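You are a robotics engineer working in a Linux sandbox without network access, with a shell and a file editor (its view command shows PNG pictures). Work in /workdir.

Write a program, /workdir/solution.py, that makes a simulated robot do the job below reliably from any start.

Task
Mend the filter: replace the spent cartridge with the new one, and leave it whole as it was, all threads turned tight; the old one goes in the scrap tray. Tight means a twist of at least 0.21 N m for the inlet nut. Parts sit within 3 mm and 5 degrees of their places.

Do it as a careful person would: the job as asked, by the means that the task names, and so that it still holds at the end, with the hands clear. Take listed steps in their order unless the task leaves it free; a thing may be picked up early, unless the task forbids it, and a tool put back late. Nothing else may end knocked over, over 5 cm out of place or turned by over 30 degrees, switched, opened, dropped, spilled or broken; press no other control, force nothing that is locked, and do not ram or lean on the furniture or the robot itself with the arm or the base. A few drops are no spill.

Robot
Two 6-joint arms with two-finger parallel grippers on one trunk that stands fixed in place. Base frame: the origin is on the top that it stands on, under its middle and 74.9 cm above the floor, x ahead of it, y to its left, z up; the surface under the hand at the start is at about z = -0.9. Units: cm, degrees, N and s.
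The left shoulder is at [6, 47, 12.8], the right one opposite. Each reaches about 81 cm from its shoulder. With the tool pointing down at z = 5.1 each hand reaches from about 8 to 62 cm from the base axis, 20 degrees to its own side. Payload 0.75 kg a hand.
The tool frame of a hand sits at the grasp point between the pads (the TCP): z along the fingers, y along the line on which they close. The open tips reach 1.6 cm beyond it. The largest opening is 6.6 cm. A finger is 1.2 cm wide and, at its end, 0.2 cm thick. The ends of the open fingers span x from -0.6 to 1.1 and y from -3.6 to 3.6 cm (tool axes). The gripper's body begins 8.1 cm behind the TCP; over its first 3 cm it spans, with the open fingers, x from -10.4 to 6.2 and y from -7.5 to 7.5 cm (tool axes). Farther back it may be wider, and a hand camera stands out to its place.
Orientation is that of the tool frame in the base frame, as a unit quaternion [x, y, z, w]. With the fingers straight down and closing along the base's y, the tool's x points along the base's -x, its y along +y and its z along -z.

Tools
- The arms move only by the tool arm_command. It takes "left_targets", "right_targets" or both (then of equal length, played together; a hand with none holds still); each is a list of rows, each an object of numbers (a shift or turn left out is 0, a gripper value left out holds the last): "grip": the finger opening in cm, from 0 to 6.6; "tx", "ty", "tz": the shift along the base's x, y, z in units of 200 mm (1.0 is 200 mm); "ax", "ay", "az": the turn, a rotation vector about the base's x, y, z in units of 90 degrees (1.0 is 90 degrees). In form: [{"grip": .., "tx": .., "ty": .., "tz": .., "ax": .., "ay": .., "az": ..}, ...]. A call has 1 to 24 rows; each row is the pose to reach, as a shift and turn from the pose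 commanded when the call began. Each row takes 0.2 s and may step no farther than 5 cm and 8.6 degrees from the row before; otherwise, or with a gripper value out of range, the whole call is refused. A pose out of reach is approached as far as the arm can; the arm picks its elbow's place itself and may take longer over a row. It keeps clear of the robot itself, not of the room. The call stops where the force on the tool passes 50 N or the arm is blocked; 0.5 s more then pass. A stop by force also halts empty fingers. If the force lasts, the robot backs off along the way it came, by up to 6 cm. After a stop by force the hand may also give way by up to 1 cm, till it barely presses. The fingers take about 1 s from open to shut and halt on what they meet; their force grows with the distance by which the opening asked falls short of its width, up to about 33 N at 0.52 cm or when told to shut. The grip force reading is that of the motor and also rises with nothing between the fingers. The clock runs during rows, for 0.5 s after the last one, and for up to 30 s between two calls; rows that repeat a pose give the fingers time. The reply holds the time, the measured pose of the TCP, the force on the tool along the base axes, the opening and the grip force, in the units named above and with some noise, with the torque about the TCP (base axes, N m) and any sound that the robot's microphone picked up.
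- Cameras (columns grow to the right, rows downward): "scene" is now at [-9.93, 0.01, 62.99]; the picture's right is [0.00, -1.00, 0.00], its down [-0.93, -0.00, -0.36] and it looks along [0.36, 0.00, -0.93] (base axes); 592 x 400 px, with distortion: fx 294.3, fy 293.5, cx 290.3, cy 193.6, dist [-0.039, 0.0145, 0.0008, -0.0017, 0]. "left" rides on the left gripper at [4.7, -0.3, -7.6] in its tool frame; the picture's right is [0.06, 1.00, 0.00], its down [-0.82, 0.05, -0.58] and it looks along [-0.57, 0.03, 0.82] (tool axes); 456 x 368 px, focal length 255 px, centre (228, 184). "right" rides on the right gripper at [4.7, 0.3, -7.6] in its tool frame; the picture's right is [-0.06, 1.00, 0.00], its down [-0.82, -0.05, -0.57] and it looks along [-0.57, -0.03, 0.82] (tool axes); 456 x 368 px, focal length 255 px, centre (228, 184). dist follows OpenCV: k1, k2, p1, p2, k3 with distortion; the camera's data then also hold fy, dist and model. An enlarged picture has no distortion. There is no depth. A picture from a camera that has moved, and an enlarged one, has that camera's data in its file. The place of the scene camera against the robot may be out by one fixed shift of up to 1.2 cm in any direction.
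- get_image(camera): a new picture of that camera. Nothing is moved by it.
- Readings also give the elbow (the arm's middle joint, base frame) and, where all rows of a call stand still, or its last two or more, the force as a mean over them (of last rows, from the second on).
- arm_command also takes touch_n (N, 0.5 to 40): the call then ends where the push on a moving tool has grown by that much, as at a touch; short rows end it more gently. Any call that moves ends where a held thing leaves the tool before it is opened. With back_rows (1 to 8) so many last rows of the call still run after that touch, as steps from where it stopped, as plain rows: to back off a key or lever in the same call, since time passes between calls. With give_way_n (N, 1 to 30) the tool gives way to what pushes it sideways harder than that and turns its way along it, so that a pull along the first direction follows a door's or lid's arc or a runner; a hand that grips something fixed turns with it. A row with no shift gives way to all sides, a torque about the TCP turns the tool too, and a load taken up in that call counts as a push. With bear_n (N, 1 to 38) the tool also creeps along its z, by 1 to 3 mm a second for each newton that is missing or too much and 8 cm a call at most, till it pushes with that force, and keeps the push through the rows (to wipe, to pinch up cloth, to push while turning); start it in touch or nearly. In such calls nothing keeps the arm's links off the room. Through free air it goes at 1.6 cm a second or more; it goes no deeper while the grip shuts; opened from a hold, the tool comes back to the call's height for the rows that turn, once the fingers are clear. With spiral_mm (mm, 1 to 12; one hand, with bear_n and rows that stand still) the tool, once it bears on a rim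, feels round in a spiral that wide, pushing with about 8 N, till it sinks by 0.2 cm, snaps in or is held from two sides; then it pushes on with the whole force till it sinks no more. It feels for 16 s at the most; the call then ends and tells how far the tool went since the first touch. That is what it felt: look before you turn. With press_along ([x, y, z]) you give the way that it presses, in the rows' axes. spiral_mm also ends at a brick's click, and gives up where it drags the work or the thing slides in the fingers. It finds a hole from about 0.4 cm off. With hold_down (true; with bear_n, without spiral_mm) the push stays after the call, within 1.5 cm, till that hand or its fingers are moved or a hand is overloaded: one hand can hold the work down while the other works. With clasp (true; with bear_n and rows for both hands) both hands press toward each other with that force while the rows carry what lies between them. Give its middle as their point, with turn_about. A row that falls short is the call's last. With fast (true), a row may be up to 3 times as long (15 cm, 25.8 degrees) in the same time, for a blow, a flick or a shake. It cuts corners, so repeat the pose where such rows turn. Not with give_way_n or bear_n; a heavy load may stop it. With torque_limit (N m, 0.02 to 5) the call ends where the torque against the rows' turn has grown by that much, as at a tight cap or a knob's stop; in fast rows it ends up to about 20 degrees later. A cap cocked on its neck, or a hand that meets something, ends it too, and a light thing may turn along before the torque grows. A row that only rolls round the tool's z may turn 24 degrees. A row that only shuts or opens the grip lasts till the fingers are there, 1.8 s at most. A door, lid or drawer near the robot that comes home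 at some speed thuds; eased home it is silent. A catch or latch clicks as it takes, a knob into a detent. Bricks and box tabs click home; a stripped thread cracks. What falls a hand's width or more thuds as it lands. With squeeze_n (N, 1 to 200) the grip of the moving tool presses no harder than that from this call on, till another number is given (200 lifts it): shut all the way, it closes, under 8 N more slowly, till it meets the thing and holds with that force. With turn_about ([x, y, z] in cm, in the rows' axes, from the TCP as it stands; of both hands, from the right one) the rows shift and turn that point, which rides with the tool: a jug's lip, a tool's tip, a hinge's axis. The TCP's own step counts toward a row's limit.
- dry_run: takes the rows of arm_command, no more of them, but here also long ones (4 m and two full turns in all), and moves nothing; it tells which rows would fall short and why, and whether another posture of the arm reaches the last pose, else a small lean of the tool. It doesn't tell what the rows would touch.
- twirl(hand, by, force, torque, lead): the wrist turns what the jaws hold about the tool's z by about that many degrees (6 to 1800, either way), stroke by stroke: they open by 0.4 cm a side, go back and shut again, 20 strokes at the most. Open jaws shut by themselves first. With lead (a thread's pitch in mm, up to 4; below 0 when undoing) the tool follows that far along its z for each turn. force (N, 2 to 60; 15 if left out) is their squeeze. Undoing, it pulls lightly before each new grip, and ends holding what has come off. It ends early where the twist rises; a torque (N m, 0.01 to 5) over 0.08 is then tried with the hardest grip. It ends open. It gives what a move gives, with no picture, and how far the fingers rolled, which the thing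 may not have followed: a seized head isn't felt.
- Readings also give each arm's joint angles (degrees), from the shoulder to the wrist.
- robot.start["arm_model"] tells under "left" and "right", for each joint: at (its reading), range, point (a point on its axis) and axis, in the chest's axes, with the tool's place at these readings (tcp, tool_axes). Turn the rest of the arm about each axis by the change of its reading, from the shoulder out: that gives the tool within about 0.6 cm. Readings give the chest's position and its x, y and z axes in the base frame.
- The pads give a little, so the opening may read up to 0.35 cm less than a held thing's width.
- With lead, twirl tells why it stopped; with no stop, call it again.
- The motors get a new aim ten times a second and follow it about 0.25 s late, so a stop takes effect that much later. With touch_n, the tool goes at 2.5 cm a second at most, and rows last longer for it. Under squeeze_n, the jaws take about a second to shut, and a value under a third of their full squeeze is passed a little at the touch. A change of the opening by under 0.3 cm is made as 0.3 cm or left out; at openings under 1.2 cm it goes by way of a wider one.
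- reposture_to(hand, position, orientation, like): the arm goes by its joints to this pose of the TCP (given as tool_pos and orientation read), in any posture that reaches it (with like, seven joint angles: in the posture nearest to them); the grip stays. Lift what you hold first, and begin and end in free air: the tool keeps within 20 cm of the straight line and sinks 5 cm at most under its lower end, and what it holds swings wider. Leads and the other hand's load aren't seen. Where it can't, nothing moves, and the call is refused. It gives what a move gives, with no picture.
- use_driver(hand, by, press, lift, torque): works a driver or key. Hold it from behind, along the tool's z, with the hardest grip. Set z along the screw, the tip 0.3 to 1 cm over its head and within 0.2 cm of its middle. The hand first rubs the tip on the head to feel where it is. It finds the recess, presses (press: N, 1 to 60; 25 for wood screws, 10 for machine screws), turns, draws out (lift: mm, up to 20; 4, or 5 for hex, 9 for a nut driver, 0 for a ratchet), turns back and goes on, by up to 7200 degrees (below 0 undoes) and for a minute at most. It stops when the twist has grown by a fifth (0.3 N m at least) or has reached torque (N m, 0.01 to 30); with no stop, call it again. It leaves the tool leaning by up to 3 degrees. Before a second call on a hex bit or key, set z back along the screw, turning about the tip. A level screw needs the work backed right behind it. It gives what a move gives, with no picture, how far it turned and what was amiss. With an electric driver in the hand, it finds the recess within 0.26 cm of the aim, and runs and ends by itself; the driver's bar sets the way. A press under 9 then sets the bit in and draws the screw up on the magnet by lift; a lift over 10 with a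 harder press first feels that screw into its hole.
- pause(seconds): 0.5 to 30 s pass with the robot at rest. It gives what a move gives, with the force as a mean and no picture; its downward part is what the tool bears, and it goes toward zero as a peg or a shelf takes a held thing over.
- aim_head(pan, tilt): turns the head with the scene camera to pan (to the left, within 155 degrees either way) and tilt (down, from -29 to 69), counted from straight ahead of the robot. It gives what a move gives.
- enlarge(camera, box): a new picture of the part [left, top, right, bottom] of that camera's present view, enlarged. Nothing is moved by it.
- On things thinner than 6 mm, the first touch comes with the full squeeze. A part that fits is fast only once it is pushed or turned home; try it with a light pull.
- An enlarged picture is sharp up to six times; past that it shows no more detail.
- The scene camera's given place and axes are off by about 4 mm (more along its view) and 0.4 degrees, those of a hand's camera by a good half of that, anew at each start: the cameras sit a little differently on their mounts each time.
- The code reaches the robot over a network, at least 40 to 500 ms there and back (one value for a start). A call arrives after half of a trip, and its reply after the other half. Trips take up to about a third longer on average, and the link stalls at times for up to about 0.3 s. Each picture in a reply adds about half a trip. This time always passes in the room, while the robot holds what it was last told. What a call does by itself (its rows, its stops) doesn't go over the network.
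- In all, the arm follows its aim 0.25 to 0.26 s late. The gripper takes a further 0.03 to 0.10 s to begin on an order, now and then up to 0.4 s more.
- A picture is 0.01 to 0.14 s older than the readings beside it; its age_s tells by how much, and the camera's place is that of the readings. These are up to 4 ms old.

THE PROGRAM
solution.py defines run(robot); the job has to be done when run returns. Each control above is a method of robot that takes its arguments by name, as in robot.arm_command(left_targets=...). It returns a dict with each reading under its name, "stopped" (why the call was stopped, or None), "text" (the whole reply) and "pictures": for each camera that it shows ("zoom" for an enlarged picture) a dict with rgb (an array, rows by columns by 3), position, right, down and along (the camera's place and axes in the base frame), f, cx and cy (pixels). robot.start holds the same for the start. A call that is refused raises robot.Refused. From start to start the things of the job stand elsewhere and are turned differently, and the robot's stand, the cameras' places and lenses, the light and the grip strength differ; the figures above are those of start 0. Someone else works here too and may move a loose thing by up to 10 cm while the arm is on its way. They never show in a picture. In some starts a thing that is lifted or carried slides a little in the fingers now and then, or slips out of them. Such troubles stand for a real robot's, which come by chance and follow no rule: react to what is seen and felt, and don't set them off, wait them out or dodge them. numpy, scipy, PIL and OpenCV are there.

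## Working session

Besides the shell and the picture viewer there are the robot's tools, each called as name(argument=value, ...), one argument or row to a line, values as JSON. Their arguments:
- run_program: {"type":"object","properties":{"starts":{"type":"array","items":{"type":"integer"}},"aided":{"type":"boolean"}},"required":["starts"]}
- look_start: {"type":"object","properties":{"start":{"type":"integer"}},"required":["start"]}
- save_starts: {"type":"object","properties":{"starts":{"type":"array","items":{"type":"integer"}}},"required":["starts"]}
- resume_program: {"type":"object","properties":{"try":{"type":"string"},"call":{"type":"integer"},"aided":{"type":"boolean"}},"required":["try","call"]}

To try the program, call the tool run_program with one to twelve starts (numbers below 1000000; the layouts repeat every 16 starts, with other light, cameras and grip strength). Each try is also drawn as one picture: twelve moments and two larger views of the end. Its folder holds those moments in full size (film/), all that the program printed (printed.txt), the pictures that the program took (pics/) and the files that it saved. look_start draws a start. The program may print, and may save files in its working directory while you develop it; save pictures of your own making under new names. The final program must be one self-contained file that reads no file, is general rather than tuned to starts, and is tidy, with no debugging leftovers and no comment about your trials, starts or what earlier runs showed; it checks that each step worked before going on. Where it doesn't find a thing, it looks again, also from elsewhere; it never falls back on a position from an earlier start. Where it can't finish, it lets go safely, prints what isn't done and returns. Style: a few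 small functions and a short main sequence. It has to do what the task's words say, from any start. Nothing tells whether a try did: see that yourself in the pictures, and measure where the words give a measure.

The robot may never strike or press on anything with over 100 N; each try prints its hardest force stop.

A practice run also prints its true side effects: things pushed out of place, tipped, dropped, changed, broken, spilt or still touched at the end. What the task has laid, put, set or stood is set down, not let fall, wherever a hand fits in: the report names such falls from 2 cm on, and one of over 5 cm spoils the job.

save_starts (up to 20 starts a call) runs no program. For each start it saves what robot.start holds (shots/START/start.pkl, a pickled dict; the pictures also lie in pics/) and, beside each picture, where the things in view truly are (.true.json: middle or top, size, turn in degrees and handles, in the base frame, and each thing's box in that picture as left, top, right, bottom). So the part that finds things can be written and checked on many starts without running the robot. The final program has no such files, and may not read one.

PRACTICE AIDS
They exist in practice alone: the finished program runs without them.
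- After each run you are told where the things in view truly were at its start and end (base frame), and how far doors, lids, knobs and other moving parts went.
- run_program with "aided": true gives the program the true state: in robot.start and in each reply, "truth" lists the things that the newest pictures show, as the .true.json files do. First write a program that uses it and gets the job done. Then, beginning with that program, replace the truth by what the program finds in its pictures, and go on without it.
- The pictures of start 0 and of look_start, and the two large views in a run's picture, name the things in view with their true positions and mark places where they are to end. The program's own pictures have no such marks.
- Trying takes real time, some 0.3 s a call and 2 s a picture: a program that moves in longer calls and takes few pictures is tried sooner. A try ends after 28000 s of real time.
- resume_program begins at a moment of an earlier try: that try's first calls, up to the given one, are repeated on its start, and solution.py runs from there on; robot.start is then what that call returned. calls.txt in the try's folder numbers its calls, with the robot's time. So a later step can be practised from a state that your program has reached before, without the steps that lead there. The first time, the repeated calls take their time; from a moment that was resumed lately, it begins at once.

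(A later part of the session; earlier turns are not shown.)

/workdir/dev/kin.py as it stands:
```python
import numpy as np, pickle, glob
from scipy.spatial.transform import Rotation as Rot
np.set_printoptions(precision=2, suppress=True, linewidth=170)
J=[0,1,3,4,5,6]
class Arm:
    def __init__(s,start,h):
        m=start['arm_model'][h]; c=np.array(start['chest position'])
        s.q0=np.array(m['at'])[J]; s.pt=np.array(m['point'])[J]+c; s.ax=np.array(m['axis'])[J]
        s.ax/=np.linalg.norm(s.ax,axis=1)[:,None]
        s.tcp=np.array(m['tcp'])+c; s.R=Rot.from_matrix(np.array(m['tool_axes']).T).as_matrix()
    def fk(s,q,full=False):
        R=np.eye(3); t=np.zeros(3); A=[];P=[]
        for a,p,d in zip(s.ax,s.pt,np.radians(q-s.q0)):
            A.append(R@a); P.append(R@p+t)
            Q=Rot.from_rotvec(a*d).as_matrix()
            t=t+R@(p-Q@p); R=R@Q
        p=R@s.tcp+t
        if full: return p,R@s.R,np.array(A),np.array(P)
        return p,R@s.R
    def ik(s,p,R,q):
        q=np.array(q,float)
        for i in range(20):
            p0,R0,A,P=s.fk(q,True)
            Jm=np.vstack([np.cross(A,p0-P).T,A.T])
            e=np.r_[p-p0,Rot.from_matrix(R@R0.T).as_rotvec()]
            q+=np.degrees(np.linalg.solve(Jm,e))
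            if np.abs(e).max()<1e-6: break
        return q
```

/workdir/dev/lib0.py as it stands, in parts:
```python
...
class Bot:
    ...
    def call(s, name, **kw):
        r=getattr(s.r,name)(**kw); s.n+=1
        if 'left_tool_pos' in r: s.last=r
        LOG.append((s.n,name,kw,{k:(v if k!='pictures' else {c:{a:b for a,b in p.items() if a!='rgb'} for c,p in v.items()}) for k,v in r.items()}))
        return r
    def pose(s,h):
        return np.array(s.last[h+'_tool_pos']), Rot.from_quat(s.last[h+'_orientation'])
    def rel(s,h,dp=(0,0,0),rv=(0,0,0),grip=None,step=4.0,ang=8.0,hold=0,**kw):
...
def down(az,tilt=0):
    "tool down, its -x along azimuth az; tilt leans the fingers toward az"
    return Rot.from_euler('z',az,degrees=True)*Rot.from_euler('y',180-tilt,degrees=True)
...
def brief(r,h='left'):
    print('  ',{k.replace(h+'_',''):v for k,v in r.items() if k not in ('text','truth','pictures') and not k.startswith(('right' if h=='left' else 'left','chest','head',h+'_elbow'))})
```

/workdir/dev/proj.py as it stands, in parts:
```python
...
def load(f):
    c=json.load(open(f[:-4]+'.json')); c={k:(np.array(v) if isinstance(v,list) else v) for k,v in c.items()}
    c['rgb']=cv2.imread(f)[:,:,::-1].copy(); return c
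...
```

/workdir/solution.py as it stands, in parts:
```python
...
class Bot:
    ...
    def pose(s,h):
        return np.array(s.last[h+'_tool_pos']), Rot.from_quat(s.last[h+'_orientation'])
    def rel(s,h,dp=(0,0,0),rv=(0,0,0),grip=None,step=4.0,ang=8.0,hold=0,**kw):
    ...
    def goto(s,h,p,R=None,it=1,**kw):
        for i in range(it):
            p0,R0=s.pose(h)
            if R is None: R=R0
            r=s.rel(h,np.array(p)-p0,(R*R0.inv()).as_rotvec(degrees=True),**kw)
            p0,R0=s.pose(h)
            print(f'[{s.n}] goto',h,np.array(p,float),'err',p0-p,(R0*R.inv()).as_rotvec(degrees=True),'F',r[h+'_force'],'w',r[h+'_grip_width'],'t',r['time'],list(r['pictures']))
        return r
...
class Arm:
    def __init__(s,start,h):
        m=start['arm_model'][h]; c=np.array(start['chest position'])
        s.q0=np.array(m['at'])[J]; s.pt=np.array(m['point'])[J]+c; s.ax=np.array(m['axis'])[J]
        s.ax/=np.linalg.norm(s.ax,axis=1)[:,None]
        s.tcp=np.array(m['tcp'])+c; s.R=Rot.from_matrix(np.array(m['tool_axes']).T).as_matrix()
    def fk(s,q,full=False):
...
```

```bash
cd /workdir; python3 - <<'EOF'
import sys; sys.path.insert(0,'dev')
from kin import *
L=pickle.load(open(f'runs/009_start0/log.pkl','rb'))
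A=Arm(L[0][3],'left'); rows={}
for l in L[1:]:
    r=l[3]
    if 'k' not in r: continue
    rows.setdefault(r['k'][0],[]).append((r['k'][1],np.array(r['left_joint angles'])[J],np.array(r['left_tool_pos'])))
for j,v in rows.items():
    print('joint',j); q0=v[0][1]
    print(' '.join('%.1f:%.1f'%(k,q[j]-q0[j]) for k,q,p in v))
    print(' others range',np.ptp([q for k,q,p in v],axis=0))
    print(' step mm',' '.join('%.1f'%(10*np.linalg.norm(a[2]-b[2])) for a,b in zip(v,v[1:])))
EOF
```

```text
joint 4
0.0:0.0 0.1:0.0 0.2:0.0 0.3:0.0 0.4:0.2 0.5:0.2 0.6:0.3 0.7:0.3 0.8:0.3 0.9:0.3 1.0:0.8 1.1:0.8 1.2:0.8 1.3:0.8 1.4:0.8 1.5:0.8 1.4:0.8 1.3:0.8 1.2:0.8 1.1:0.8 1.0:0.9 0.9:0.9 0.8:0.9 0.7:0.9 0.6:0.9 0.5:0.9 0.4:0.3 0.3:0.3 0.2:0.3 0.1:0.3 -0.0:0.3 -0.1:-0.2 -0.2:-0.2 -0.3:-0.2 -0.4:-0.2 -0.5:-0.2 -0.6:-0.2 -0.7:-0.8 -0.8:-0.9 -0.9:-0.9 -1.0:-0.9 -1.1:-0.9 -1.2:-0.9 -1.3:-1.0 -1.4:-1.6 -1.5:-1.6 0.0:-0.4
 others range [0.3 0.2 0.3 0.1 2.5 0.3]
 step mm 0.6 0.5 0.2 0.6 0.0 0.3 0.1 0.0 0.0 1.5 0.1 0.0 0.0 0.0 0.0 0.0 0.0 0.0 0.0 0.1 0.2 0.0 0.0 0.1 0.0 2.3 0.0 0.0 0.0 0.0 1.6 0.2 0.0 0.0 0.0 0.0 2.1 0.1 0.0 0.0 0.1 0.4 0.0 2.3 0.0 4.3
joint 2
0.0:0.0 0.1:0.0 0.2:0.0 0.3:0.0 0.4:0.2 0.5:0.2 0.6:0.2 0.7:0.2 0.8:0.2 0.9:0.6 1.0:0.6 1.1:0.6 1.2:0.9 1.3:1.0 1.4:1.0 1.5:1.1 1.4:1.2 1.3:1.2 1.2:1.2 1.1:1.0 1.0:1.0 0.9:1.0 0.8:1.0 0.7:1.0 0.6:0.8 0.5:0.7 0.4:0.7 0.3:0.6 0.2:0.4 0.1:0.4 -0.0:0.3 -0.1:0.2 -0.2:0.1 -0.3:0.1 -0.4:-0.3 -0.5:-0.3 -0.6:-0.3 -0.7:-0.3 -0.8:-0.6 -0.9:-0.5 -1.0:-0.5 -1.1:-0.8 -1.2:-0.9 -1.3:-1.0 -1.4:-1.1 -1.5:-1.1 0.0:-0.4
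 others range [0.2 0.  2.3 0.3 0.4 0.4]
 step mm 0.0 0.0 0.0 1.3 0.0 0.0 0.0 0.0 2.4 0.0 0.0 2.2 0.2 0.0 1.0 0.5 0.0 0.3 0.9 0.1 0.4 0.1 0.0 1.1 0.5 0.3 0.3 1.8 0.3 0.5 0.9 0.7 0.0 3.0 0.1 0.1 0.0 1.4 0.1 0.0 1.5 0.4 1.2 0.8 0.1 4.7
joint 0
0.0:0.0 0.1:0.0 0.2:0.0 0.3:0.0 0.4:0.1 0.5:0.3 0.6:0.4 0.7:0.6 0.8:0.6 0.9:0.7 1.0:0.7 1.1:0.9 1.2:1.0 1.3:1.1 1.4:1.2 1.5:1.3 1.4:1.3 1.3:1.3 1.2:1.3 1.1:1.3 1.0:1.2 0.9:1.1 0.8:1.0 0.7:1.0 0.6:0.8 0.5:0.7 0.4:0.7 0.3:0.7 0.2:0.5 0.1:0.3 -0.0:0.3 -0.1:0.1 -0.2:0.1 -0.3:0.0 -0.4:0.0 -0.5:-0.3 -0.6:-0.3 -0.7:-0.4 -0.8:-0.6 -0.9:-0.6 -1.0:-0.8 -1.1:-0.8 -1.2:-0.8 -1.3:-1.0 -1.4:-1.0 -1.5:-1.2 0.0:-0.2
 others range [2.5 0.  0.3 0.1 0.4 0.2]
 step mm 0.0 0.0 0.0 0.7 0.8 1.2 0.7 0.0 0.6 0.0 1.2 0.6 0.5 0.8 0.7 0.4 0.3 0.3 0.0 0.1 1.1 0.5 0.5 1.1 1.3 0.0 0.0 1.2 0.9 0.1 1.1 0.1 1.0 0.0 1.7 0.4 0.4 1.2 0.2 1.3 0.0 0.0 1.2 0.1 1.0 6.0
joint 3
0.0:0.0 0.1:0.0 0.2:0.0 0.3:0.0 0.4:0.5 0.5:0.5 0.6:0.5 0.7:0.5 0.8:0.5 0.9:1.0 1.0:1.0 1.1:1.0 1.2:1.0 1.3:1.5 1.4:1.5 1.5:1.5 1.4:1.5 1.3:1.5 1.2:1.5 1.1:1.5 1.0:1.2 0.9:1.2 0.8:1.2 0.7:1.2 0.6:0.8 0.5:0.8 0.4:0.8 0.3:0.5 0.2:0.5 0.1:0.5 -0.0:0.1 -0.1:0.1 -0.2:0.1 -0.3:0.1 -0.4:-0.2 -0.5:-0.2 -0.6:-0.2 -0.7:-0.5 -0.8:-0.5 -0.9:-0.5 -1.0:-0.8 -1.1:-0.8 -1.2:-0.8 -1.3:-1.1 -1.4:-1.1 -1.5:-1.1 0.0:-0.2
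 others range [0.3 0.  0.  2.6 0.1 0.3]
 step mm 0.0 0.4 0.9 1.6 0.1 0.1 0.0 0.0 1.8 0.0 0.0 0.0 1.7 0.1 0.0 0.0 0.0 0.2 0.0 1.0 0.0 0.0 0.0 1.5 0.0 0.0 0.9 0.1 0.0 1.3 0.0 0.0 0.0 1.2 0.0 0.0 0.6 0.1 0.0 1.2 0.1 0.0 0.4 0.0 0.0 3.1
joint 1
0.0:0.0 0.1:0.0 0.2:0.0 0.3:0.0 0.4:0.0 0.5:0.0 0.6:0.0 0.7:0.0 0.8:0.1 0.9:0.3 1.0:0.3 1.1:0.3 1.2:0.5 1.3:0.6 1.4:0.6 1.5:0.8 1.6:0.9 1.7:0.9 1.8:1.1 1.9:1.2 2.0:1.2 2.1:1.5 2.2:1.5 2.3:1.5 2.4:1.7 2.5:1.8 2.4:1.8 2.3:1.8 2.2:1.8 2.1:1.8 2.0:1.8 1.9:1.8 1.8:1.8 1.7:1.8 1.6:1.8 1.5:1.8 1.4:1.8 1.3:1.8 1.2:1.8 1.1:1.8 1.0:1.8 0.9:1.8 0.8:1.8 0.7:1.8 0.6:1.8 0.5:1.7 0.4:1.7 0.3:1.7 0.2:1.7 0.1:1.7 -0.0:1.7 -0.1:1.3 -0.2:1.2 -0.3:1.1 -0.4:1.1 -0.5:1.0 -0.6:1.0 -0.7:1.0 -0.8:0.9 -0.9:0.5 -1.0:0.5 -1.1:0.5 -1.2:0.4 -1.3:0.4 -1.4:0.1 -1.5:0.1 -1.6:0.1 -1.7:0.1 -1.8:-0.2 -1.9:-0.4 -2.0:-0.4 -2.1:-0.4 -2.2:-0.4 -2.3:-0.7 -2.4:-0.9 -2.5:-1.0 0.0:-0.7
 others range [0.3 2.8 0.1 0.3 0.2 0.3]
 step mm 0.0 0.0 0.0 0.0 0.0 0.2 0.0 0.5 1.7 0.0 0.1 1.2 0.4 0.1 1.3 0.5 0.1 1.8 0.1 0.3 1.5 0.1 0.3 1.4 0.4 0.0 0.1 0.5 0.0 0.0 0.0 0.0 0.1 0.1 0.0 0.0 0.0 0.0 0.4 0.1 0.0 0.0 0.2 0.0 0.7 0.5 0.0 0.0 0.3 0.0 2.8 0.8 0.8 0.1 0.4 1.4 0.6 0.1 2.8 0.0 0.0 0.9 0.0 1.4 0.0 0.4 0.1 2.2 1.0 0.0 0.2 0.0 1.5 1.8 0.2 1.8
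```

```bash
cd /workdir; cat > dev/e4.py <<'EOF'
def run(robot):
    b=Bot(robot); h='left'; rng=np.random.default_rng(0)
    A=Arm(robot.start,h)
    cp,cR=b.pose(h)
    def go(p,R,**kw):
        nonlocal cp,cR
        r=b.rel(h,np.array(p)-cp,(R*cR.inv()).as_rotvec(degrees=True),**kw)
        cp,cR=np.array(p,float),R
    def path(qs):
        nonlocal cp,cR
        rows=[]
        for q in qs:
            p,Rm=A.fk(q); R=Rot.from_matrix(Rm)
            rows.append(dict(zip(('tx','ty','tz','ax','ay','az'),map(float,[*((p-cp)/20),*((R*cR.inv()).as_rotvec(degrees=True)/90)]))))
        b.call('arm_command',left_targets=rows); cp,cR=p,R
        pr,Rr=b.pose(h)
        return np.r_[(pr-cp)*10,(Rr*cR.inv()).as_rotvec(degrees=True)]
    R=down(-84)
    go([cp[0],cp[1],33],cR); go([12,28,30],R); go([10,11,20],R)
    q0=A.ik(cp,cR.as_matrix(),np.array(b.last['left_joint angles'])[J])
    d=np.array([.25,.9,.4,.3,.35,.3]); s=np.array([1,1,1,1,-1,1])
    prof={'a2':lambda q:[q+d*s-(2*d+1)*s*f for f in (1,1,.5,0)],
          'a4':lambda q:[q+d*s-(2*d+1)*s*f for f in (1,1,.75,.5,.25,0)],
          'a1':lambda q:[q+d*s-(2*d+.6)*s*f for f in (1,1,0)],
          'a3':lambda q:[q+d*s-np.where(f==1,2*d+.8,f*1.2)*s for f in (1,1,.67,.33,0)],
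          'd1':lambda q:[q+(d+.8)*s*(-1)**i*(1-i/11) for i in range(12)],
          'd2':lambda q:[q+(d+.5)*s*(-1)**(i//2)*(1-(i//2)/7) for i in range(15)],
          'd3':lambda q:[q+(d+.8)*s*(-1)**i*(1-i/23) for i in range(24)]}
    for name,f in prof.items():
        E=np.array([path(f(q0+rng.uniform(-.15,.15,6))) for i in range(10)])
        E2=np.array([path(f(q0+rng.uniform(-1.2,1.2,6))) for i in range(8)])
        print(name,'mean',E.mean(0),'std',E.std(0),'wide std',E2.std(0))
EOF
cat dev/lib0.py dev/kin.py dev/e4.py > solution.py
```

```text
(no output)
```

run_program(
  starts=[0,16],
  aided=true,
)

```text
start 0: the program ran to its end; ended at 331 s after 129 calls; force stops 0; side effects: none; picture: runs/010_start0/film.png
truly, at the start (base frame, cm): new cartridge middle [9.6, -3.0, 0.9], turned 155.0 degrees; filter housing middle [9.9, 11.0, 7.5], turned -100.0 degrees; inlet nut middle [9.9, 11.0, 13.3], turned -94.0 degrees; scrap top [1.1, -23.0, -0.5], turned -100.0 degrees
truly, at the end (base frame, cm): new cartridge middle [9.6, -3.0, 0.9], turned 155.0 degrees; filter housing middle [9.9, 11.0, 7.5], turned -100.0 degrees; inlet nut middle [9.9, 11.0, 13.3], turned -94.0 degrees; scrap top [1.1, -23.0, -0.5], turned -100.0 degrees; leaflet middle [32.3, -2.2, 13.2], turned -84.0 degrees; scrap tray middle [1.1, -23.0, 0.9], turned -100.0 degrees
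a2 mean [ 1.1   0.93  5.24 -0.68 -0.23  0.01] std [0.88 0.46 0.64 0.12 0.11 0.08] wide std [0.7  0.7  0.79 0.12 0.09 0.12]
a4 mean [ 0.97  0.84  4.79 -0.63 -0.06 -0.01] std [0.32 0.5  0.32 0.09 0.08 0.17] wide std [0.43 0.53 0.55 0.12 0.13 0.15]
a1 mean [ 1.41  0.96  4.93 -0.67 -0.19  0.05] std [0.76 0.47 0.5  0.16 0.08 0.15] wide std [0.71 0.39 1.01 0.13 0.07 0.16]
a3 mean [ 0.95  0.96  4.71 -0.65 -0.2  -0.03] std [0.45 0.48 0.62 0.08 0.12 0.09] wide std [0.41 0.55 0.43 0.06 0.08 0.09]
d1 mean [-0.23  0.72 -3.92  0.71  0.14  0.1 ] std [0.52 0.59 0.98 0.17 0.04 0.04] wide std [0.76 0.62 2.23 0.31 0.09 0.14]
d2 mean [-0.29  0.22 -2.67  0.38  0.01 -0.01] std [0.4  0.49 0.8  0.13 0.05 0.11] wide std [0.5  0.46 1.21 0.13 0.1  0.11]
d3 mean [ 0.4   0.45 -3.89  0.59  0.06  0.09] std [0.3  0.41 1.33 0.19 0.05 0.08] wide std [0.32 0.31 1.79 0.24 0.09 0.09]

start 16: the program ran to its end; ended at 370 s after 129 calls; force stops 0; side effects: none; picture: runs/010_start16/film.png
truly, at the start (base frame, cm): new cartridge middle [9.6, -3.0, 0.9], turned 155.0 degrees; filter housing middle [9.9, 11.0, 7.5], turned -100.0 degrees; inlet nut middle [9.9, 11.0, 13.3], turned -94.0 degrees; scrap top [1.1, -23.0, -0.5], turned -100.0 degrees
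truly, at the end (base frame, cm): new cartridge middle [9.6, -3.0, 0.9], turned 155.0 degrees; filter housing middle [9.9, 11.0, 7.5], turned -100.0 degrees; inlet nut middle [9.9, 11.0, 13.3], turned -94.0 degrees; scrap top [1.1, -23.0, -0.5], turned -100.0 degrees; leaflet middle [32.3, -2.2, 13.2], turned -84.0 degrees; scrap tray middle [1.1, -23.0, 0.9], turned -100.0 degrees
a2 mean [ 1.66  0.2   4.05 -0.54 -0.35 -0.02] std [0.73 0.51 0.63 0.13 0.07 0.1 ] wide std [0.55 0.53 0.68 0.09 0.06 0.14]
a4 mean [ 0.97  1.    3.5  -0.57 -0.31  0.02] std [0.51 0.52 0.54 0.12 0.1  0.08] wide std [0.36 0.44 0.37 0.08 0.07 0.14]
a1 mean [ 1.41  1.31  4.56 -0.63 -0.4   0.03] std [0.42 0.53 0.59 0.11 0.09 0.15] wide std [0.45 0.5  0.53 0.11 0.1  0.16]
a3 mean [ 1.07  1.34  3.81 -0.61 -0.42  0.07] std [0.22 0.39 0.4  0.05 0.11 0.1 ] wide std [0.46 0.38 0.52 0.11 0.16 0.07]
d1 mean [-0.12  0.69 -5.16  0.72 -0.03  0.1 ] std [0.47 0.53 0.95 0.14 0.03 0.07] wide std [0.5  0.65 1.89 0.28 0.1  0.11]
d2 mean [ 0.34  0.35 -4.47  0.52 -0.08 -0.04] std [0.58 0.49 1.07 0.15 0.09 0.17] wide std [0.52 0.7  0.82 0.09 0.08 0.12]
d3 mean [ 0.29  0.57 -5.    0.66 -0.05  0.19] std [0.51 0.37 0.97 0.15 0.07 0.04] wide std [0.43 0.39 1.68 0.26 0.09 0.1 ]
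```

```bash
cd /workdir; cat > dev/e4.py <<'EOF'
def run(robot):
    b=Bot(robot); h='left'; rng=np.random.default_rng(0)
    A=Arm(robot.start,h)
    p,R=b.pose(h)
    r=b.call('reposture_to',hand=h,position=[25,38,33],orientation=list(down(-25).as_quat()),like=list(robot.start['left_joint angles']))
    brief(r)
    cp,cR=np.array([25,38,33.]),down(-25)
    def row(p,R): return dict(zip(('tx','ty','tz','ax','ay','az'),map(float,[*((p-cp)/20),*((R*cR.inv()).as_rotvec(degrees=True)/90)])))
    b.rel(h,np.array([12,28,26])-cp,(down(-80)*cR.inv()).as_rotvec(degrees=True)); cp,cR=np.array([12,28,26.]),down(-80)
    for a in (60,60,-60,-60,-60,-60,60,60):
        b.rel(h,rv=(0,0,a)); cR=Rot.from_euler('z',a,degrees=True)*cR
        p,R=b.pose(h); print(a,p-cp,(R*cR.inv()).as_rotvec(degrees=True))
    out=[]
    for i in range(260):
        z=rng.uniform(1,26); roll=rng.uniform(-140,140); y=rng.uniform(-10,14)
        R=down(-90+roll)
        r=b.call('dry_run',left_targets=[row(np.array([22,y,z]),R),row(np.array([-6,y,z]),R)])
        out.append((y,z,roll,r['text']))
        if i<8: print(out[-1])
    pickle.dump(out,open('dry.pkl','wb'))
EOF
cat dev/lib0.py dev/kin.py dev/e4.py > solution.py
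```

```text
(no output)
```

run_program(
  starts=[0],
  aided=true,
)

```text
start 0: the program ran to its end; ended at 50 s after 270 calls; force stops 0; side effects: none; picture: runs/011_start0/film.png
truly, at the start (base frame, cm): new cartridge middle [9.6, -3.0, 0.9], turned 155.0 degrees; filter housing middle [9.9, 11.0, 7.5], turned -100.0 degrees; inlet nut middle [9.9, 11.0, 13.3], turned -94.0 degrees; scrap top [1.1, -23.0, -0.5], turned -100.0 degrees
truly, at the end (base frame, cm): new cartridge middle [9.6, -3.0, 0.9], turned 155.0 degrees; filter housing middle [9.9, 11.0, 7.5], turned -100.0 degrees; inlet nut middle [9.9, 11.0, 13.3], turned -94.0 degrees; scrap top [1.1, -23.0, -0.5], turned -100.0 degrees; leaflet middle [32.3, -2.2, 13.2], turned -84.0 degrees
8, 32.6], 'orientation': [0.211, 0.977, 0.001, -0.007], 'force': [5.9, -1.8, 4.3], 'torque': [-0.13, -0.25, 0.01], 'grip_width': 6.6, 'gripper_force': 0.1, 'joint angles': [24.9, -23.4, 0.0, 94.2, 0.1, 110.1, 0.5]}
60 [0.02 0.09 0.04] [ 0.34 -0.06 -0.28]
60 [0.03 0.04 0.01] [ 0.15 -0.07 -0.27]
-60 [0.04 0.03 0.  ] [ 0.11 -0.02  0.55]
-60 [-0.05  0.02 -0.05] [0.16 0.01 0.55]
-60 [-0.06  0.01 -0.06] [0.22 0.08 0.6 ]
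-60 [ 0.    0.02 -0.06] [0.13 0.09 0.42]
60 [-0.01  0.01 -0.06] [ 0.11  0.04 -0.27]
60 [ 0.    0.01 -0.06] [ 0.16  0.01 -0.34]
(-9.016635425531327, 16.924042183036356, -64.45972014611631, 'left hand would fall short: row 1, 2 (row 1: the arm is stretched; short by 3.1 cm and 6.0 degrees; no clear posture reaches the last pose from here)')
(11.90613385466532, 1.4131908882132274, 87.71566697607628, 'every row is in reach')
(3.046999795170148, 16.165894394179496, 64.25903707551956, "left hand would fall short: row 2 (row 2: the arm would meet the robot's body; short by 9.1 cm and 0.0 degrees; no clear posture reaches the last pose from here; it does with the tool turned by [-28.0, -10.0, 0.0] degrees about the base axes)")
(-9.934275995916446, 24.376810594694206, 88.43899515402902, 'left hand would fall short: row 1, 2 (row 1: the arm is stretched; short by 7.6 cm and 15.0 degrees; no clear posture reaches the last pose from here)')
(7.511730714318659, 22.435106914689232, -130.59603891446997, "left hand would fall short: row 2 (row 2: the arm would meet the robot's body; short by 5.1 cm and 0.0 degrees; no clear posture reaches the last pose from here; it does with the tool turned by [1.0, -15.0, 0.0] degrees about the base axes)")
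(2.9950692859782, 5.391390515063975, 101.69009825796823, "left hand would fall short: row 2 (row 2: the arm would meet the robot's body; short by 12.0 cm and 0.0 degrees; no clear posture reaches the last pose from here; it does with the tool turned by [-16.0, -25.0, 0.0] degrees about the base axes)")
(-9.320327892508889, 8.49279726343462, -21.647578064655633, "left hand would fall short: row 2 (row 2: the arm would meet the robot's body; short by 5.8 cm and 0.0 degrees; no clear posture reaches the last pose from here)")
(5.532548277782002, 4.1070819124890985, 47.7748361142165, "left hand would fall short: row 2 (row 2: the arm would meet the robot's body; short by 14.4 cm and 0.0 degrees; no clear posture reaches the last pose from here; it does with the tool turned by [-22.0, 20.0, 0.0] degrees about the base axes)")
```

```bash
cd /workdir; head -9 runs/011_start0/printed.txt | cut -c1-400
```

```text
   {'stopped': None, 'time': 1.2, 'tool_pos': [25.56, 37.88, 32.6], 'orientation': [0.211, 0.977, 0.001, -0.007], 'force': [5.9, -1.8, 4.3], 'torque': [-0.13, -0.25, 0.01], 'grip_width': 6.6, 'gripper_force': 0.1, 'joint angles': [24.9, -23.4, 0.0, 94.2, 0.1, 110.1, 0.5]}
60 [0.02 0.09 0.04] [ 0.34 -0.06 -0.28]
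60 [0.03 0.04 0.01] [ 0.15 -0.07 -0.27]
-60 [0.04 0.03 0.  ] [ 0.11 -0.02  0.55]
-60 [-0.05  0.02 -0.05] [0.16 0.01 0.55]
-60 [-0.06  0.01 -0.06] [0.22 0.08 0.6 ]
-60 [ 0.    0.02 -0.06] [0.13 0.09 0.42]
60 [-0.01  0.01 -0.06] [ 0.11  0.04 -0.27]
60 [ 0.    0.01 -0.06] [ 0.16  0.01 -0.34]
```

```bash
cd /workdir; cat > dev/mast.py <<'EOF'
import sys,re; sys.path.insert(0,'/workdir/dev')
from kin import *
from lib0 import down
from scipy.optimize import least_squares
S=pickle.load(open('shots/0/start.pkl','rb')); A=Arm(S,'left')
D=[]
for y,z,roll,t in pickle.load(open('runs/011_start0/dry.pkl','rb')):
    m=re.search(r"row 2 \(row 2: the arm would meet the robot's body; short by ([\d.]+) cm and ([\d.]+) deg",t)
    if m and float(m[2])<1: D.append((-6+float(m[1]),y,z,roll))
print(len(D))
G=np.array([(0,6.2,-9.2,1.9),(0,-6.2,-9.2,1.9),(0,3.3,-9.2,2.2),(0,-3.3,-9.2,2.2),(0,0,-9.5,2.6),(5.1,0,-8.3,1.3),(-8.6,0,-11.8,3),(-5,0,-13,2.2),(0,0,-13,3.4),(0,0,-17,3.6),(0,0,-20.5,3.8)]+
 [(x,s*(3.3+o),z,r) for s in(1,-1) for x,o,z,r in((0,.2,1,.7),(0,.6,-1.5,1.3),(1,1,-5.3,1.8),(-1,1,-5.3,1.8))])
P=[]
for x,y,z,roll in D:
    R=down(-90+roll); p=np.array([x,y,z]); q=A.ik(p,R.as_matrix(),[90,20,80,0,80,roll]); _,_,ax,pt=A.fk(q,True)
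    fa=[np.r_[pt[4]+(pt[2]-pt[4])*f,3.2] for f in(.15,.3,.45)]
    P.append(np.r_[np.c_[R.apply(G[:,:3])+p,G[:,3]],fa])
P=np.array(P)
def dist(x):
    c=P[...,:3]; r=np.hypot(c[...,0],c[...,1])
    def cyl(R,h): a=r-R; b=c[...,2]-h; return np.hypot(np.maximum(a,0),np.maximum(b,0))+np.minimum(np.maximum(a,b),0)
    a=np.array([x[4],0,9]); u=np.array([-np.sin(x[5]),0,np.cos(x[5])]); t=np.maximum((c-a)@u,0)
    d3=np.linalg.norm(c-a-t[...,None]*u,axis=-1)-x[6]
    return np.stack([cyl(x[0],x[1]),cyl(x[2],x[3]),d3],-1)-P[...,3:]
x0=np.array([6,5,4.5,11,-1,.3,3])
o=least_squares(lambda x:np.r_[dist(x).min((1,2)),(x-x0)*.1],x0,loss='soft_l1',f_scale=.4); print(o.x)
d=dist(o.x); e=d.min((1,2)); w=d.min(2).argmin(1); k=d.min(1).argmin(1)
print(e.std())
for i in sorted(set(w)): print(i,G[i] if i<len(G) else 'forearm',(w==i).sum(),'mean %.2f min %.2f max %.2f'%(e[w==i].mean(),e[w==i].min(),e[w==i].max()),np.bincount(k[w==i]))
EOF
python3 dev/mast.py
```

```text
192
[5.39 5.54 4.03 8.55 0.48 0.32 1.8 ]
0.3484822337947189
0 [ 0.   6.2 -9.2  1.9] 12 mean 0.16 min -0.26 max 0.52 [ 0  0 12]
1 [ 0.  -6.2 -9.2  1.9] 17 mean 0.21 min -0.29 max 0.54 [ 0  0 17]
5 [ 5.1  0.  -8.3  1.3] 27 mean -0.19 min -0.71 max 0.73 [ 0  1 26]
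6 [ -8.6   0.  -11.8   3. ] 49 mean -0.16 min -0.62 max 0.28 [ 0  0 49]
7 [ -5.    0.  -13.    2.2] 1 mean 0.01 min 0.01 max 0.01 [0 0 1]
11 [0.  3.5 1.  0.7] 7 mean -0.12 min -0.25 max 0.19 [5 2]
12 [ 0.   3.9 -1.5  1.3] 6 mean -0.29 min -0.53 max -0.17 [5 1]
13 [ 1.   4.3 -5.3  1.8] 12 mean 0.20 min -0.29 max 1.08 [1 2 9]
14 [-1.   4.3 -5.3  1.8] 3 mean 0.10 min -0.24 max 0.27 [0 1 2]
15 [ 0.  -3.5  1.   0.7] 14 mean -0.01 min -0.56 max 0.98 [5 9]
16 [ 0.  -3.9 -1.5  1.3] 12 mean -0.00 min -0.37 max 0.84 [9 3]
17 [ 1.  -4.3 -5.3  1.8] 18 mean 0.24 min -0.13 max 0.64 [ 5  2 11]
18 [-1.  -4.3 -5.3  1.8] 12 mean 0.28 min -0.19 max 0.76 [2 1 9]
20 forearm 2 mean 1.27 min 1.16 max 1.37 [0 0 2]
```

```bash
cd /workdir; cat > dev/a_base.py <<'EOF'
"""Replaces the spent cartridge of the filter and puts the filter together again."""
import cv2
import numpy as np
from scipy import ndimage
from scipy.optimize import least_squares
from scipy.spatial.transform import Rotation

UP = np.array([0.0, 0.0, 1.0])
OPEN = 6.6        # widest opening of the fingers
TIP = 1.6         # how far the fingertips reach beyond the TCP
JOINTS = [0, 1, 3, 4, 5, 6]   # the joints that an arm really has


class Trouble(Exception):
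    """A step that cannot be finished."""


def turn(vector):
    """Rotation matrix of a rotation vector in degrees."""
    return cv2.Rodrigues(np.radians(np.asarray(vector, float)))[0]


def turn_of(matrix):
    """Rotation vector in degrees of a rotation matrix."""
    return Rotation.from_matrix(matrix).as_rotvec(degrees=True)


def norm(vector):
    return np.linalg.norm(vector, axis=-1)


EOF
cat > dev/b_arm.py <<'EOF'
# ---------------------------------------------------------------- the arms

class Arm:
    """One arm, with its joint offsets and its joint friction made up for.

    A pose is [x, y, z, roll, tilt, lean]: the true place of the TCP, the hand's turn about the
    vertical from the line shoulder-TCP, and its tilts from straight down, forward and sideways.
    """

    def __init__(self, robot, name):
        self.robot, self.name = robot, name
        model = robot.start["arm_model"][name]
        chest = np.array(robot.start["chest position"])
        self.zero = np.array(model["at"])[JOINTS]
        self.points = np.array(model["point"])[JOINTS] + chest
        self.axes = np.array(model["axis"])[JOINTS]
        self.axes /= norm(self.axes)[:, None]
        self.tool = (np.array(model["tcp"]) + chest,
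                     Rotation.from_matrix(np.array(model["tool_axes"]).T).as_matrix())
        self.shoulder = self.points[1]
        self.side = np.sign(self.shoulder[1])
        self.errors = np.zeros(12)    # joint offsets, then shift and turn of the camera on its mount
        self.play = np.array([0.25, 0.9, 0.55, 0.25, 0.4, 0.25])   # lag of each joint by friction
        self.bias = np.zeros(6)       # lag of each joint by weight
        self.way = np.zeros(6)        # the way that each joint last moved
        self.read(robot.start)
        self.sync()

    def forward(self, joints):
        """Place and axes of the tool, and the Jacobian, at these joint angles."""
        R, shift, axes, points = np.eye(3), np.zeros(3), [], []
        for axis, point, angle in zip(self.axes, self.points, joints - self.zero):
            axes.append(R @ axis)
            points.append(R @ point + shift)
            R = R @ turn(axis * angle)
            shift = points[-1] - R @ point
        place, axes = R @ self.tool[0] + shift, np.array(axes)
        return place, R @ self.tool[1], np.vstack([np.radians(np.cross(axes, place - points)).T, axes.T])

    def inverse(self, place, R, joints):
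        for _ in range(30):
            now, R_now, jacobian = self.forward(joints)
            miss = np.r_[place - now, turn_of(R @ R_now.T)]
            if np.abs(miss).max() < 1e-3:
                return joints
            step = np.linalg.lstsq(jacobian, miss, rcond=1e-4)[0]
            joints = joints + step / max(1, np.abs(step).max() / 20)
        raise Trouble(f"the {self.name} hand cannot reach {np.round(place, 1)}")

    def correct(self, joints, place, R, offsets):
        """Where a frame on the hand truly is, from where it is read."""
        read, R_read, _ = self.forward(joints)
        true, R_true, _ = self.forward(joints + offsets)
        change = R_true @ R_read.T
        return true + change @ (place - read), change @ R

    def heading(self, place):
        return np.degrees(np.arctan2(place[1] - self.shoulder[1], place[0] - self.shoulder[0]))

    def axes_at(self, pose):
        return turn(UP * (self.heading(pose) + pose[3])) @ turn([0, 180 - pose[4], 0]) @ turn([pose[5], 0, 0])

    def read(self, reply):
        self.reply = reply
        self.joints = np.array(reply[self.name + "_joint angles"])[JOINTS]
        self.width = reply[self.name + "_grip_width"]
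        self.reading = (np.array(reply[self.name + "_tool_pos"]),
                        Rotation.from_quat(reply[self.name + "_orientation"]).as_matrix())

    def frame(self):
        """True place and axes of the tool."""
        return self.correct(self.joints, *self.reading, self.errors[:6])

    def where(self):
        """True pose of the tool."""
        place, R = self.frame()
        a, b, c = Rotation.from_matrix(R @ turn([0, 180, 0])).as_euler("ZYX", degrees=True)
        return np.r_[place, (a - self.heading(place) + 180) % 360 - 180, -b, -c]

    def sync(self):
        """Takes the present reading as the commanded pose."""
        self.aim, self.wanted, self.pose = self.reading, self.joints, self.where()

    def send(self, joint_rows, grip=None, **options):
        """Commands rows of joint angles; tells whether they ran to their end."""
        for first in range(0, len(joint_rows), 24):
            rows = []
            for joints in joint_rows[first:first + 24]:
                place, R, _ = self.forward(joints)
                step = np.r_[(place - self.aim[0]) / 20, turn_of(R @ self.aim[1].T) / 90]
                rows.append(dict(zip(("tx", "ty", "tz", "ax", "ay", "az"), map(float, step))))
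            if grip is not None:
                rows[0]["grip"] = float(grip)
            self.read(self.robot.arm_command(**{self.name + "_targets": rows}, **options))
            if self.reply["stopped"]:
                self.sync()
                return False
            self.aim = place, R
        return True

    def joints_for(self, pose):
        offsets = self.errors[:6]
        return self.inverse(pose[:3], self.axes_at(pose), self.wanted + offsets) - offsets

    def learn(self):
        """Updates the lags from how far the arm came to rest from where it should, in free air."""
        lag = np.clip(self.wanted - self.inverse(*self.reading, self.joints), -1.5, 1.5)
        self.bias += 0.5 * lag
        self.play = np.clip(self.play + 0.15 * lag * self.way, 0.1, 1.6)

    def move(self, *poses, step=2.0, free=True, grip=None):
        """Goes along straight lines through the poses, leading each joint by its friction."""
        rows = []
        for pose in between([self.pose, *poses], step):
            joints = self.joints_for(pose)
            self.way = np.clip(self.way + (joints - self.wanted) / 0.12, -1, 1)
            self.wanted, self.pose = joints, pose
            rows.append(joints + self.bias + self.way * self.play)
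        if not self.send(rows, grip):
            raise Trouble(f"the {self.name} arm met something: {self.reply['stopped']}")
        if free:
            self.learn()

    def settle(self, within=0.06, tries=8):
        """Comes at the pose anew, as from above, until the tool rests this close to it."""
        lower = self.joints_for(self.pose - np.eye(6)[2]) - self.wanted
        for _ in range(tries):
            miss = self.frame()[0] - self.pose[:3]
            if norm(miss[:2]) < within and abs(miss[2]) < 2.5 * within:
                return
            self.way = np.where(lower < 0, -1.0, 1.0)
            end = self.wanted + self.bias + self.way * self.play
            back = [2 * self.play + 0.6] * 2 + [0.7, 0.35, 0]
            self.send([end - self.way * amount for amount in back])
            self.learn()

    def grip(self, width):
        self.read(self.robot.arm_command(**{self.name + "_targets": [{"grip": float(width)}]}))
        return self.width

    def park(self):
        """Takes the hand to its own side, out of the scene camera's way."""
        pose = np.array([27, 42 * self.side, 33, 0, 0, 0.0])
        R = self.axes_at(pose)
        self.read(self.robot.reposture_to(
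            hand=self.name, position=pose[:3].tolist(), orientation=Rotation.from_matrix(R).as_quat().tolist(),
            like=self.robot.start[self.name + "_joint angles"]))
        self.sync()
        self.aim, self.way = (pose[:3], R), np.zeros(6)


def between(poses, step):
    """Poses along straight lines, at most a step or 5 degrees apart, slowing down at the end."""
    out = []
    for a, b in zip(poses, poses[1:]):
        a, b = np.asarray(a, float), np.asarray(b, float)
        angle = norm(b[3:] - a[3:]) + 3 * norm(b[:2] - a[:2]) * 0.6
        count = int(max(norm(b[:3] - a[:3]) / step, angle / 6)) + 1
        out += [a + (b - a) * i / count for i in range(1, count + 1)]
    before = out[-2] if len(out) > 1 else np.asarray(poses[0], float)
    return out[:-1] + [before + (out[-1] - before) * part for part in (0.6, 0.87, 1)]


EOF
cat > dev/c_pic.py <<'EOF'
# ---------------------------------------------------------------- pictures

class Picture:
    """A picture with its camera's true place; that of a hand camera follows the arm's calibration."""

    def __init__(self, data, arm=None):
        self.rgb = data["rgb"].astype(np.float32)
        self.focal = np.array([data["f"], data.get("fy", data["f"])])
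        self.centre = np.array([data["cx"], data["cy"]]) - 0.5
        self.dist = data.get("dist", np.zeros(5))
        axes = np.column_stack([data["right"], data["down"], data["along"]])
        self.place, self.axes = self.given = np.array(data["position"]), Rotation.from_matrix(axes).as_matrix()
        self.arm = arm
        if arm:
            self.joints = arm.joints
            self.calibrate(arm.errors)

    def calibrate(self, errors):
        place, R = self.arm.correct(self.joints, *self.given, errors[:6])
        self.place, self.axes = place + R @ errors[6:9], R @ turn(errors[9:12])

    def pixels(self, points):
        local = (points - self.place) @ self.axes
        flat = local[..., :2] / np.maximum(local[..., 2:], 1e-3)
        x, y = np.clip(flat[..., 0], -2, 2), np.clip(flat[..., 1], -2, 2)
        k1, k2, p1, p2, k3 = self.dist
        r2 = x * x + y * y
        radial = 1 + r2 * (k1 + r2 * (k2 + r2 * k3))
        bent = np.stack([x * radial + 2 * p1 * x * y + p2 * (r2 + 2 * x * x),
                         y * radial + 2 * p2 * x * y + p1 * (r2 + 2 * y * y)], -1)
        return bent * self.focal + self.centre

    def shows(self, points):
        pixels = self.pixels(points)
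        return ((pixels > 1) & (pixels < np.array(self.rgb.shape[1::-1]) - 2)).all(-1)

    def colours(self, points):
        """The colours seen at a grid of points."""
        pixels = self.pixels(points).astype(np.float32)
        return cv2.remap(self.rgb, pixels, None, cv2.INTER_CUBIC, borderMode=cv2.BORDER_REPLICATE)


def snap(arm, point=None, radius=None):
    """A picture of the hand camera, enlarged on a ball round the point if that is given."""
    if point is None:
        return Picture(arm.robot.get_image(camera=arm.name)["pictures"][arm.name], arm)
    return Picture(arm.robot.enlarge(camera=arm.name, box=point)["pictures"]["zoom"], arm)


EOF
cat > dev/devlog.py <<'EOF'
import pickle
np.set_printoptions(precision=2, suppress=True, linewidth=170)
def truth(r,name):
    for t in r.get('truth',[]):
        if t['name']==name: return t
class Spy:
    def __init__(s,robot):
        s._r=robot; s.start=robot.start; s.Refused=robot.Refused; s.log=[]; s.truth={}
        for t in robot.start.get('truth',[]): s.truth[t['name']]=t
    def __getattr__(s,name):
        f=getattr(s._r,name)
        def g(**kw):
            r=f(**kw)
            for t in r.get('truth',[]): s.truth[t['name']]=t
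            s.log.append((name,kw,{k:(v if k!='pictures' else {c:{a:b for a,b in p.items() if a!='rgb'} for c,p in v.items()}) for k,v in r.items() if k!='text'}))
            return r
        return g
    def save(s):
        pickle.dump(({k:v for k,v in s.start.items() if k!='pictures'},s.log),open('log.pkl','wb'))
EOF
cat > dev/e5.py <<'EOF'
def run(robot):
    robot=Spy(robot)
    try:
        arms=[Arm(robot,n) for n in ('left','right')]
        for a in arms: a.move(a.pose+[0,0,33-a.pose[2],0,0,0]); a.park()
        r=robot.aim_head(pan=0,tilt=69); print(list(r['pictures']))
        robot.get_image(camera='scene')
        n=np.array(robot.truth['inlet nut']['centre']); top=n+[0,0,1.2]
        robot.enlarge(camera='scene',box=[140,80,440,300])
        arm=arms[0] if n[1]>0 else arms[1]; s=arm.side
        arm.move([12,28*s,28,0,0,0],[*(top+[0,0,8]),0,0,0])
        snap(arm)
        for d,roll,tilt,lean in (((0,0,8),0,0,0),((0,0,3),0,0,0),((0,2,4),0,20,0),((0,-2,4),0,-18,0),((0,1,5),50,0,0),((0,1,5),-50,0,0),((0,0,4),0,0,15),((0,0,4),0,0,-15),((3,4,7),0,0,0),((-2,4,7),0,0,0),((0,8,5),0,0,0),((0,1,7),90,0,0),((0,1,7),-90,0,0)):
            arm.move([*(top+np.array(d)*[1,s,1]),roll,tilt,lean]); e0=arm.where()-arm.pose
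            if roll==0 and tilt==0:
                k=len(robot.log); arm.settle(); print(e0,arm.where()-arm.pose,len(robot.log)-k)
            p=snap(arm); uv=p.pixels(top); w=255*4/norm(top-p.place)
            robot.enlarge(camera=arm.name,box=[float(v) for v in (max(0,uv[0]-w),max(0,uv[1]-w*.8),min(456,uv[0]+w),min(368,uv[1]+w*.8))])
        print(arm.bias,arm.play)
    finally: robot.save()
EOF
cat dev/a_base.py dev/b_arm.py dev/c_pic.py dev/devlog.py dev/e5.py > solution.py
```

```text
(no output)
```

run_program(
  starts=[0],
  aided=true,
)

```text
start 0: the program ran to its end; ended at 85 s after 68 calls; force stops 0; side effects: none; picture: runs/012_start0/film.png
truly, at the start (base frame, cm): new cartridge middle [9.6, -3.0, 0.9], turned 155.0 degrees; filter housing middle [9.9, 11.0, 7.5], turned -100.0 degrees; inlet nut middle [9.9, 11.0, 13.3], turned -94.0 degrees; scrap top [1.1, -23.0, -0.5], turned -100.0 degrees
truly, at the end (base frame, cm): new cartridge middle [9.6, -3.0, 0.9], turned 155.0 degrees; filter housing middle [9.9, 11.0, 7.5], turned -100.0 degrees; inlet nut middle [9.9, 11.0, 13.3], turned -94.0 degrees; scrap top [1.1, -23.0, -0.5], turned -100.0 degrees; leaflet middle [32.3, -2.2, 13.2], turned -84.0 degrees; scrap tray middle [1.1, -23.0, 0.9], turned -100.0 degrees
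[]
[ 0.08 -0.16 -0.32 -0.28 -0.24 -0.09] [ 0.03  0.03 -0.14  0.09 -0.17  0.15] 2
[ 0.08  0.11  0.17 -0.    0.15  0.17] [ 0.05 -0.01  0.02 -0.1   0.33 -0.14] 6
[ 0.13 -0.02 -0.01 -0.3  -0.31 -0.05] [ 0.05 -0.03 -0.02 -0.07 -0.24 -0.12] 8
[-0.03  0.02 -0.01  0.   -0.11  0.43] [-0.03  0.02 -0.01  0.   -0.11  0.43] 0
[-0.05  0.   -0.06  0.01 -0.   -0.  ] [-0.05  0.   -0.06  0.01 -0.   -0.  ] 0
[-0.06  0.01  0.09  0.03  0.15  0.33] [ 0.04  0.04  0.01 -0.07  0.   -0.16] 2
[ 0.02 -0.08  0.02  0.4   0.24  0.1 ] [-0.03 -0.01  0.01 -0.    0.1  -0.24] 1
[-0.15 -0.95 -0.18 -0.05 -0.   -0.11] [0.22 0.78 0.28 0.19 0.12 0.21]
```

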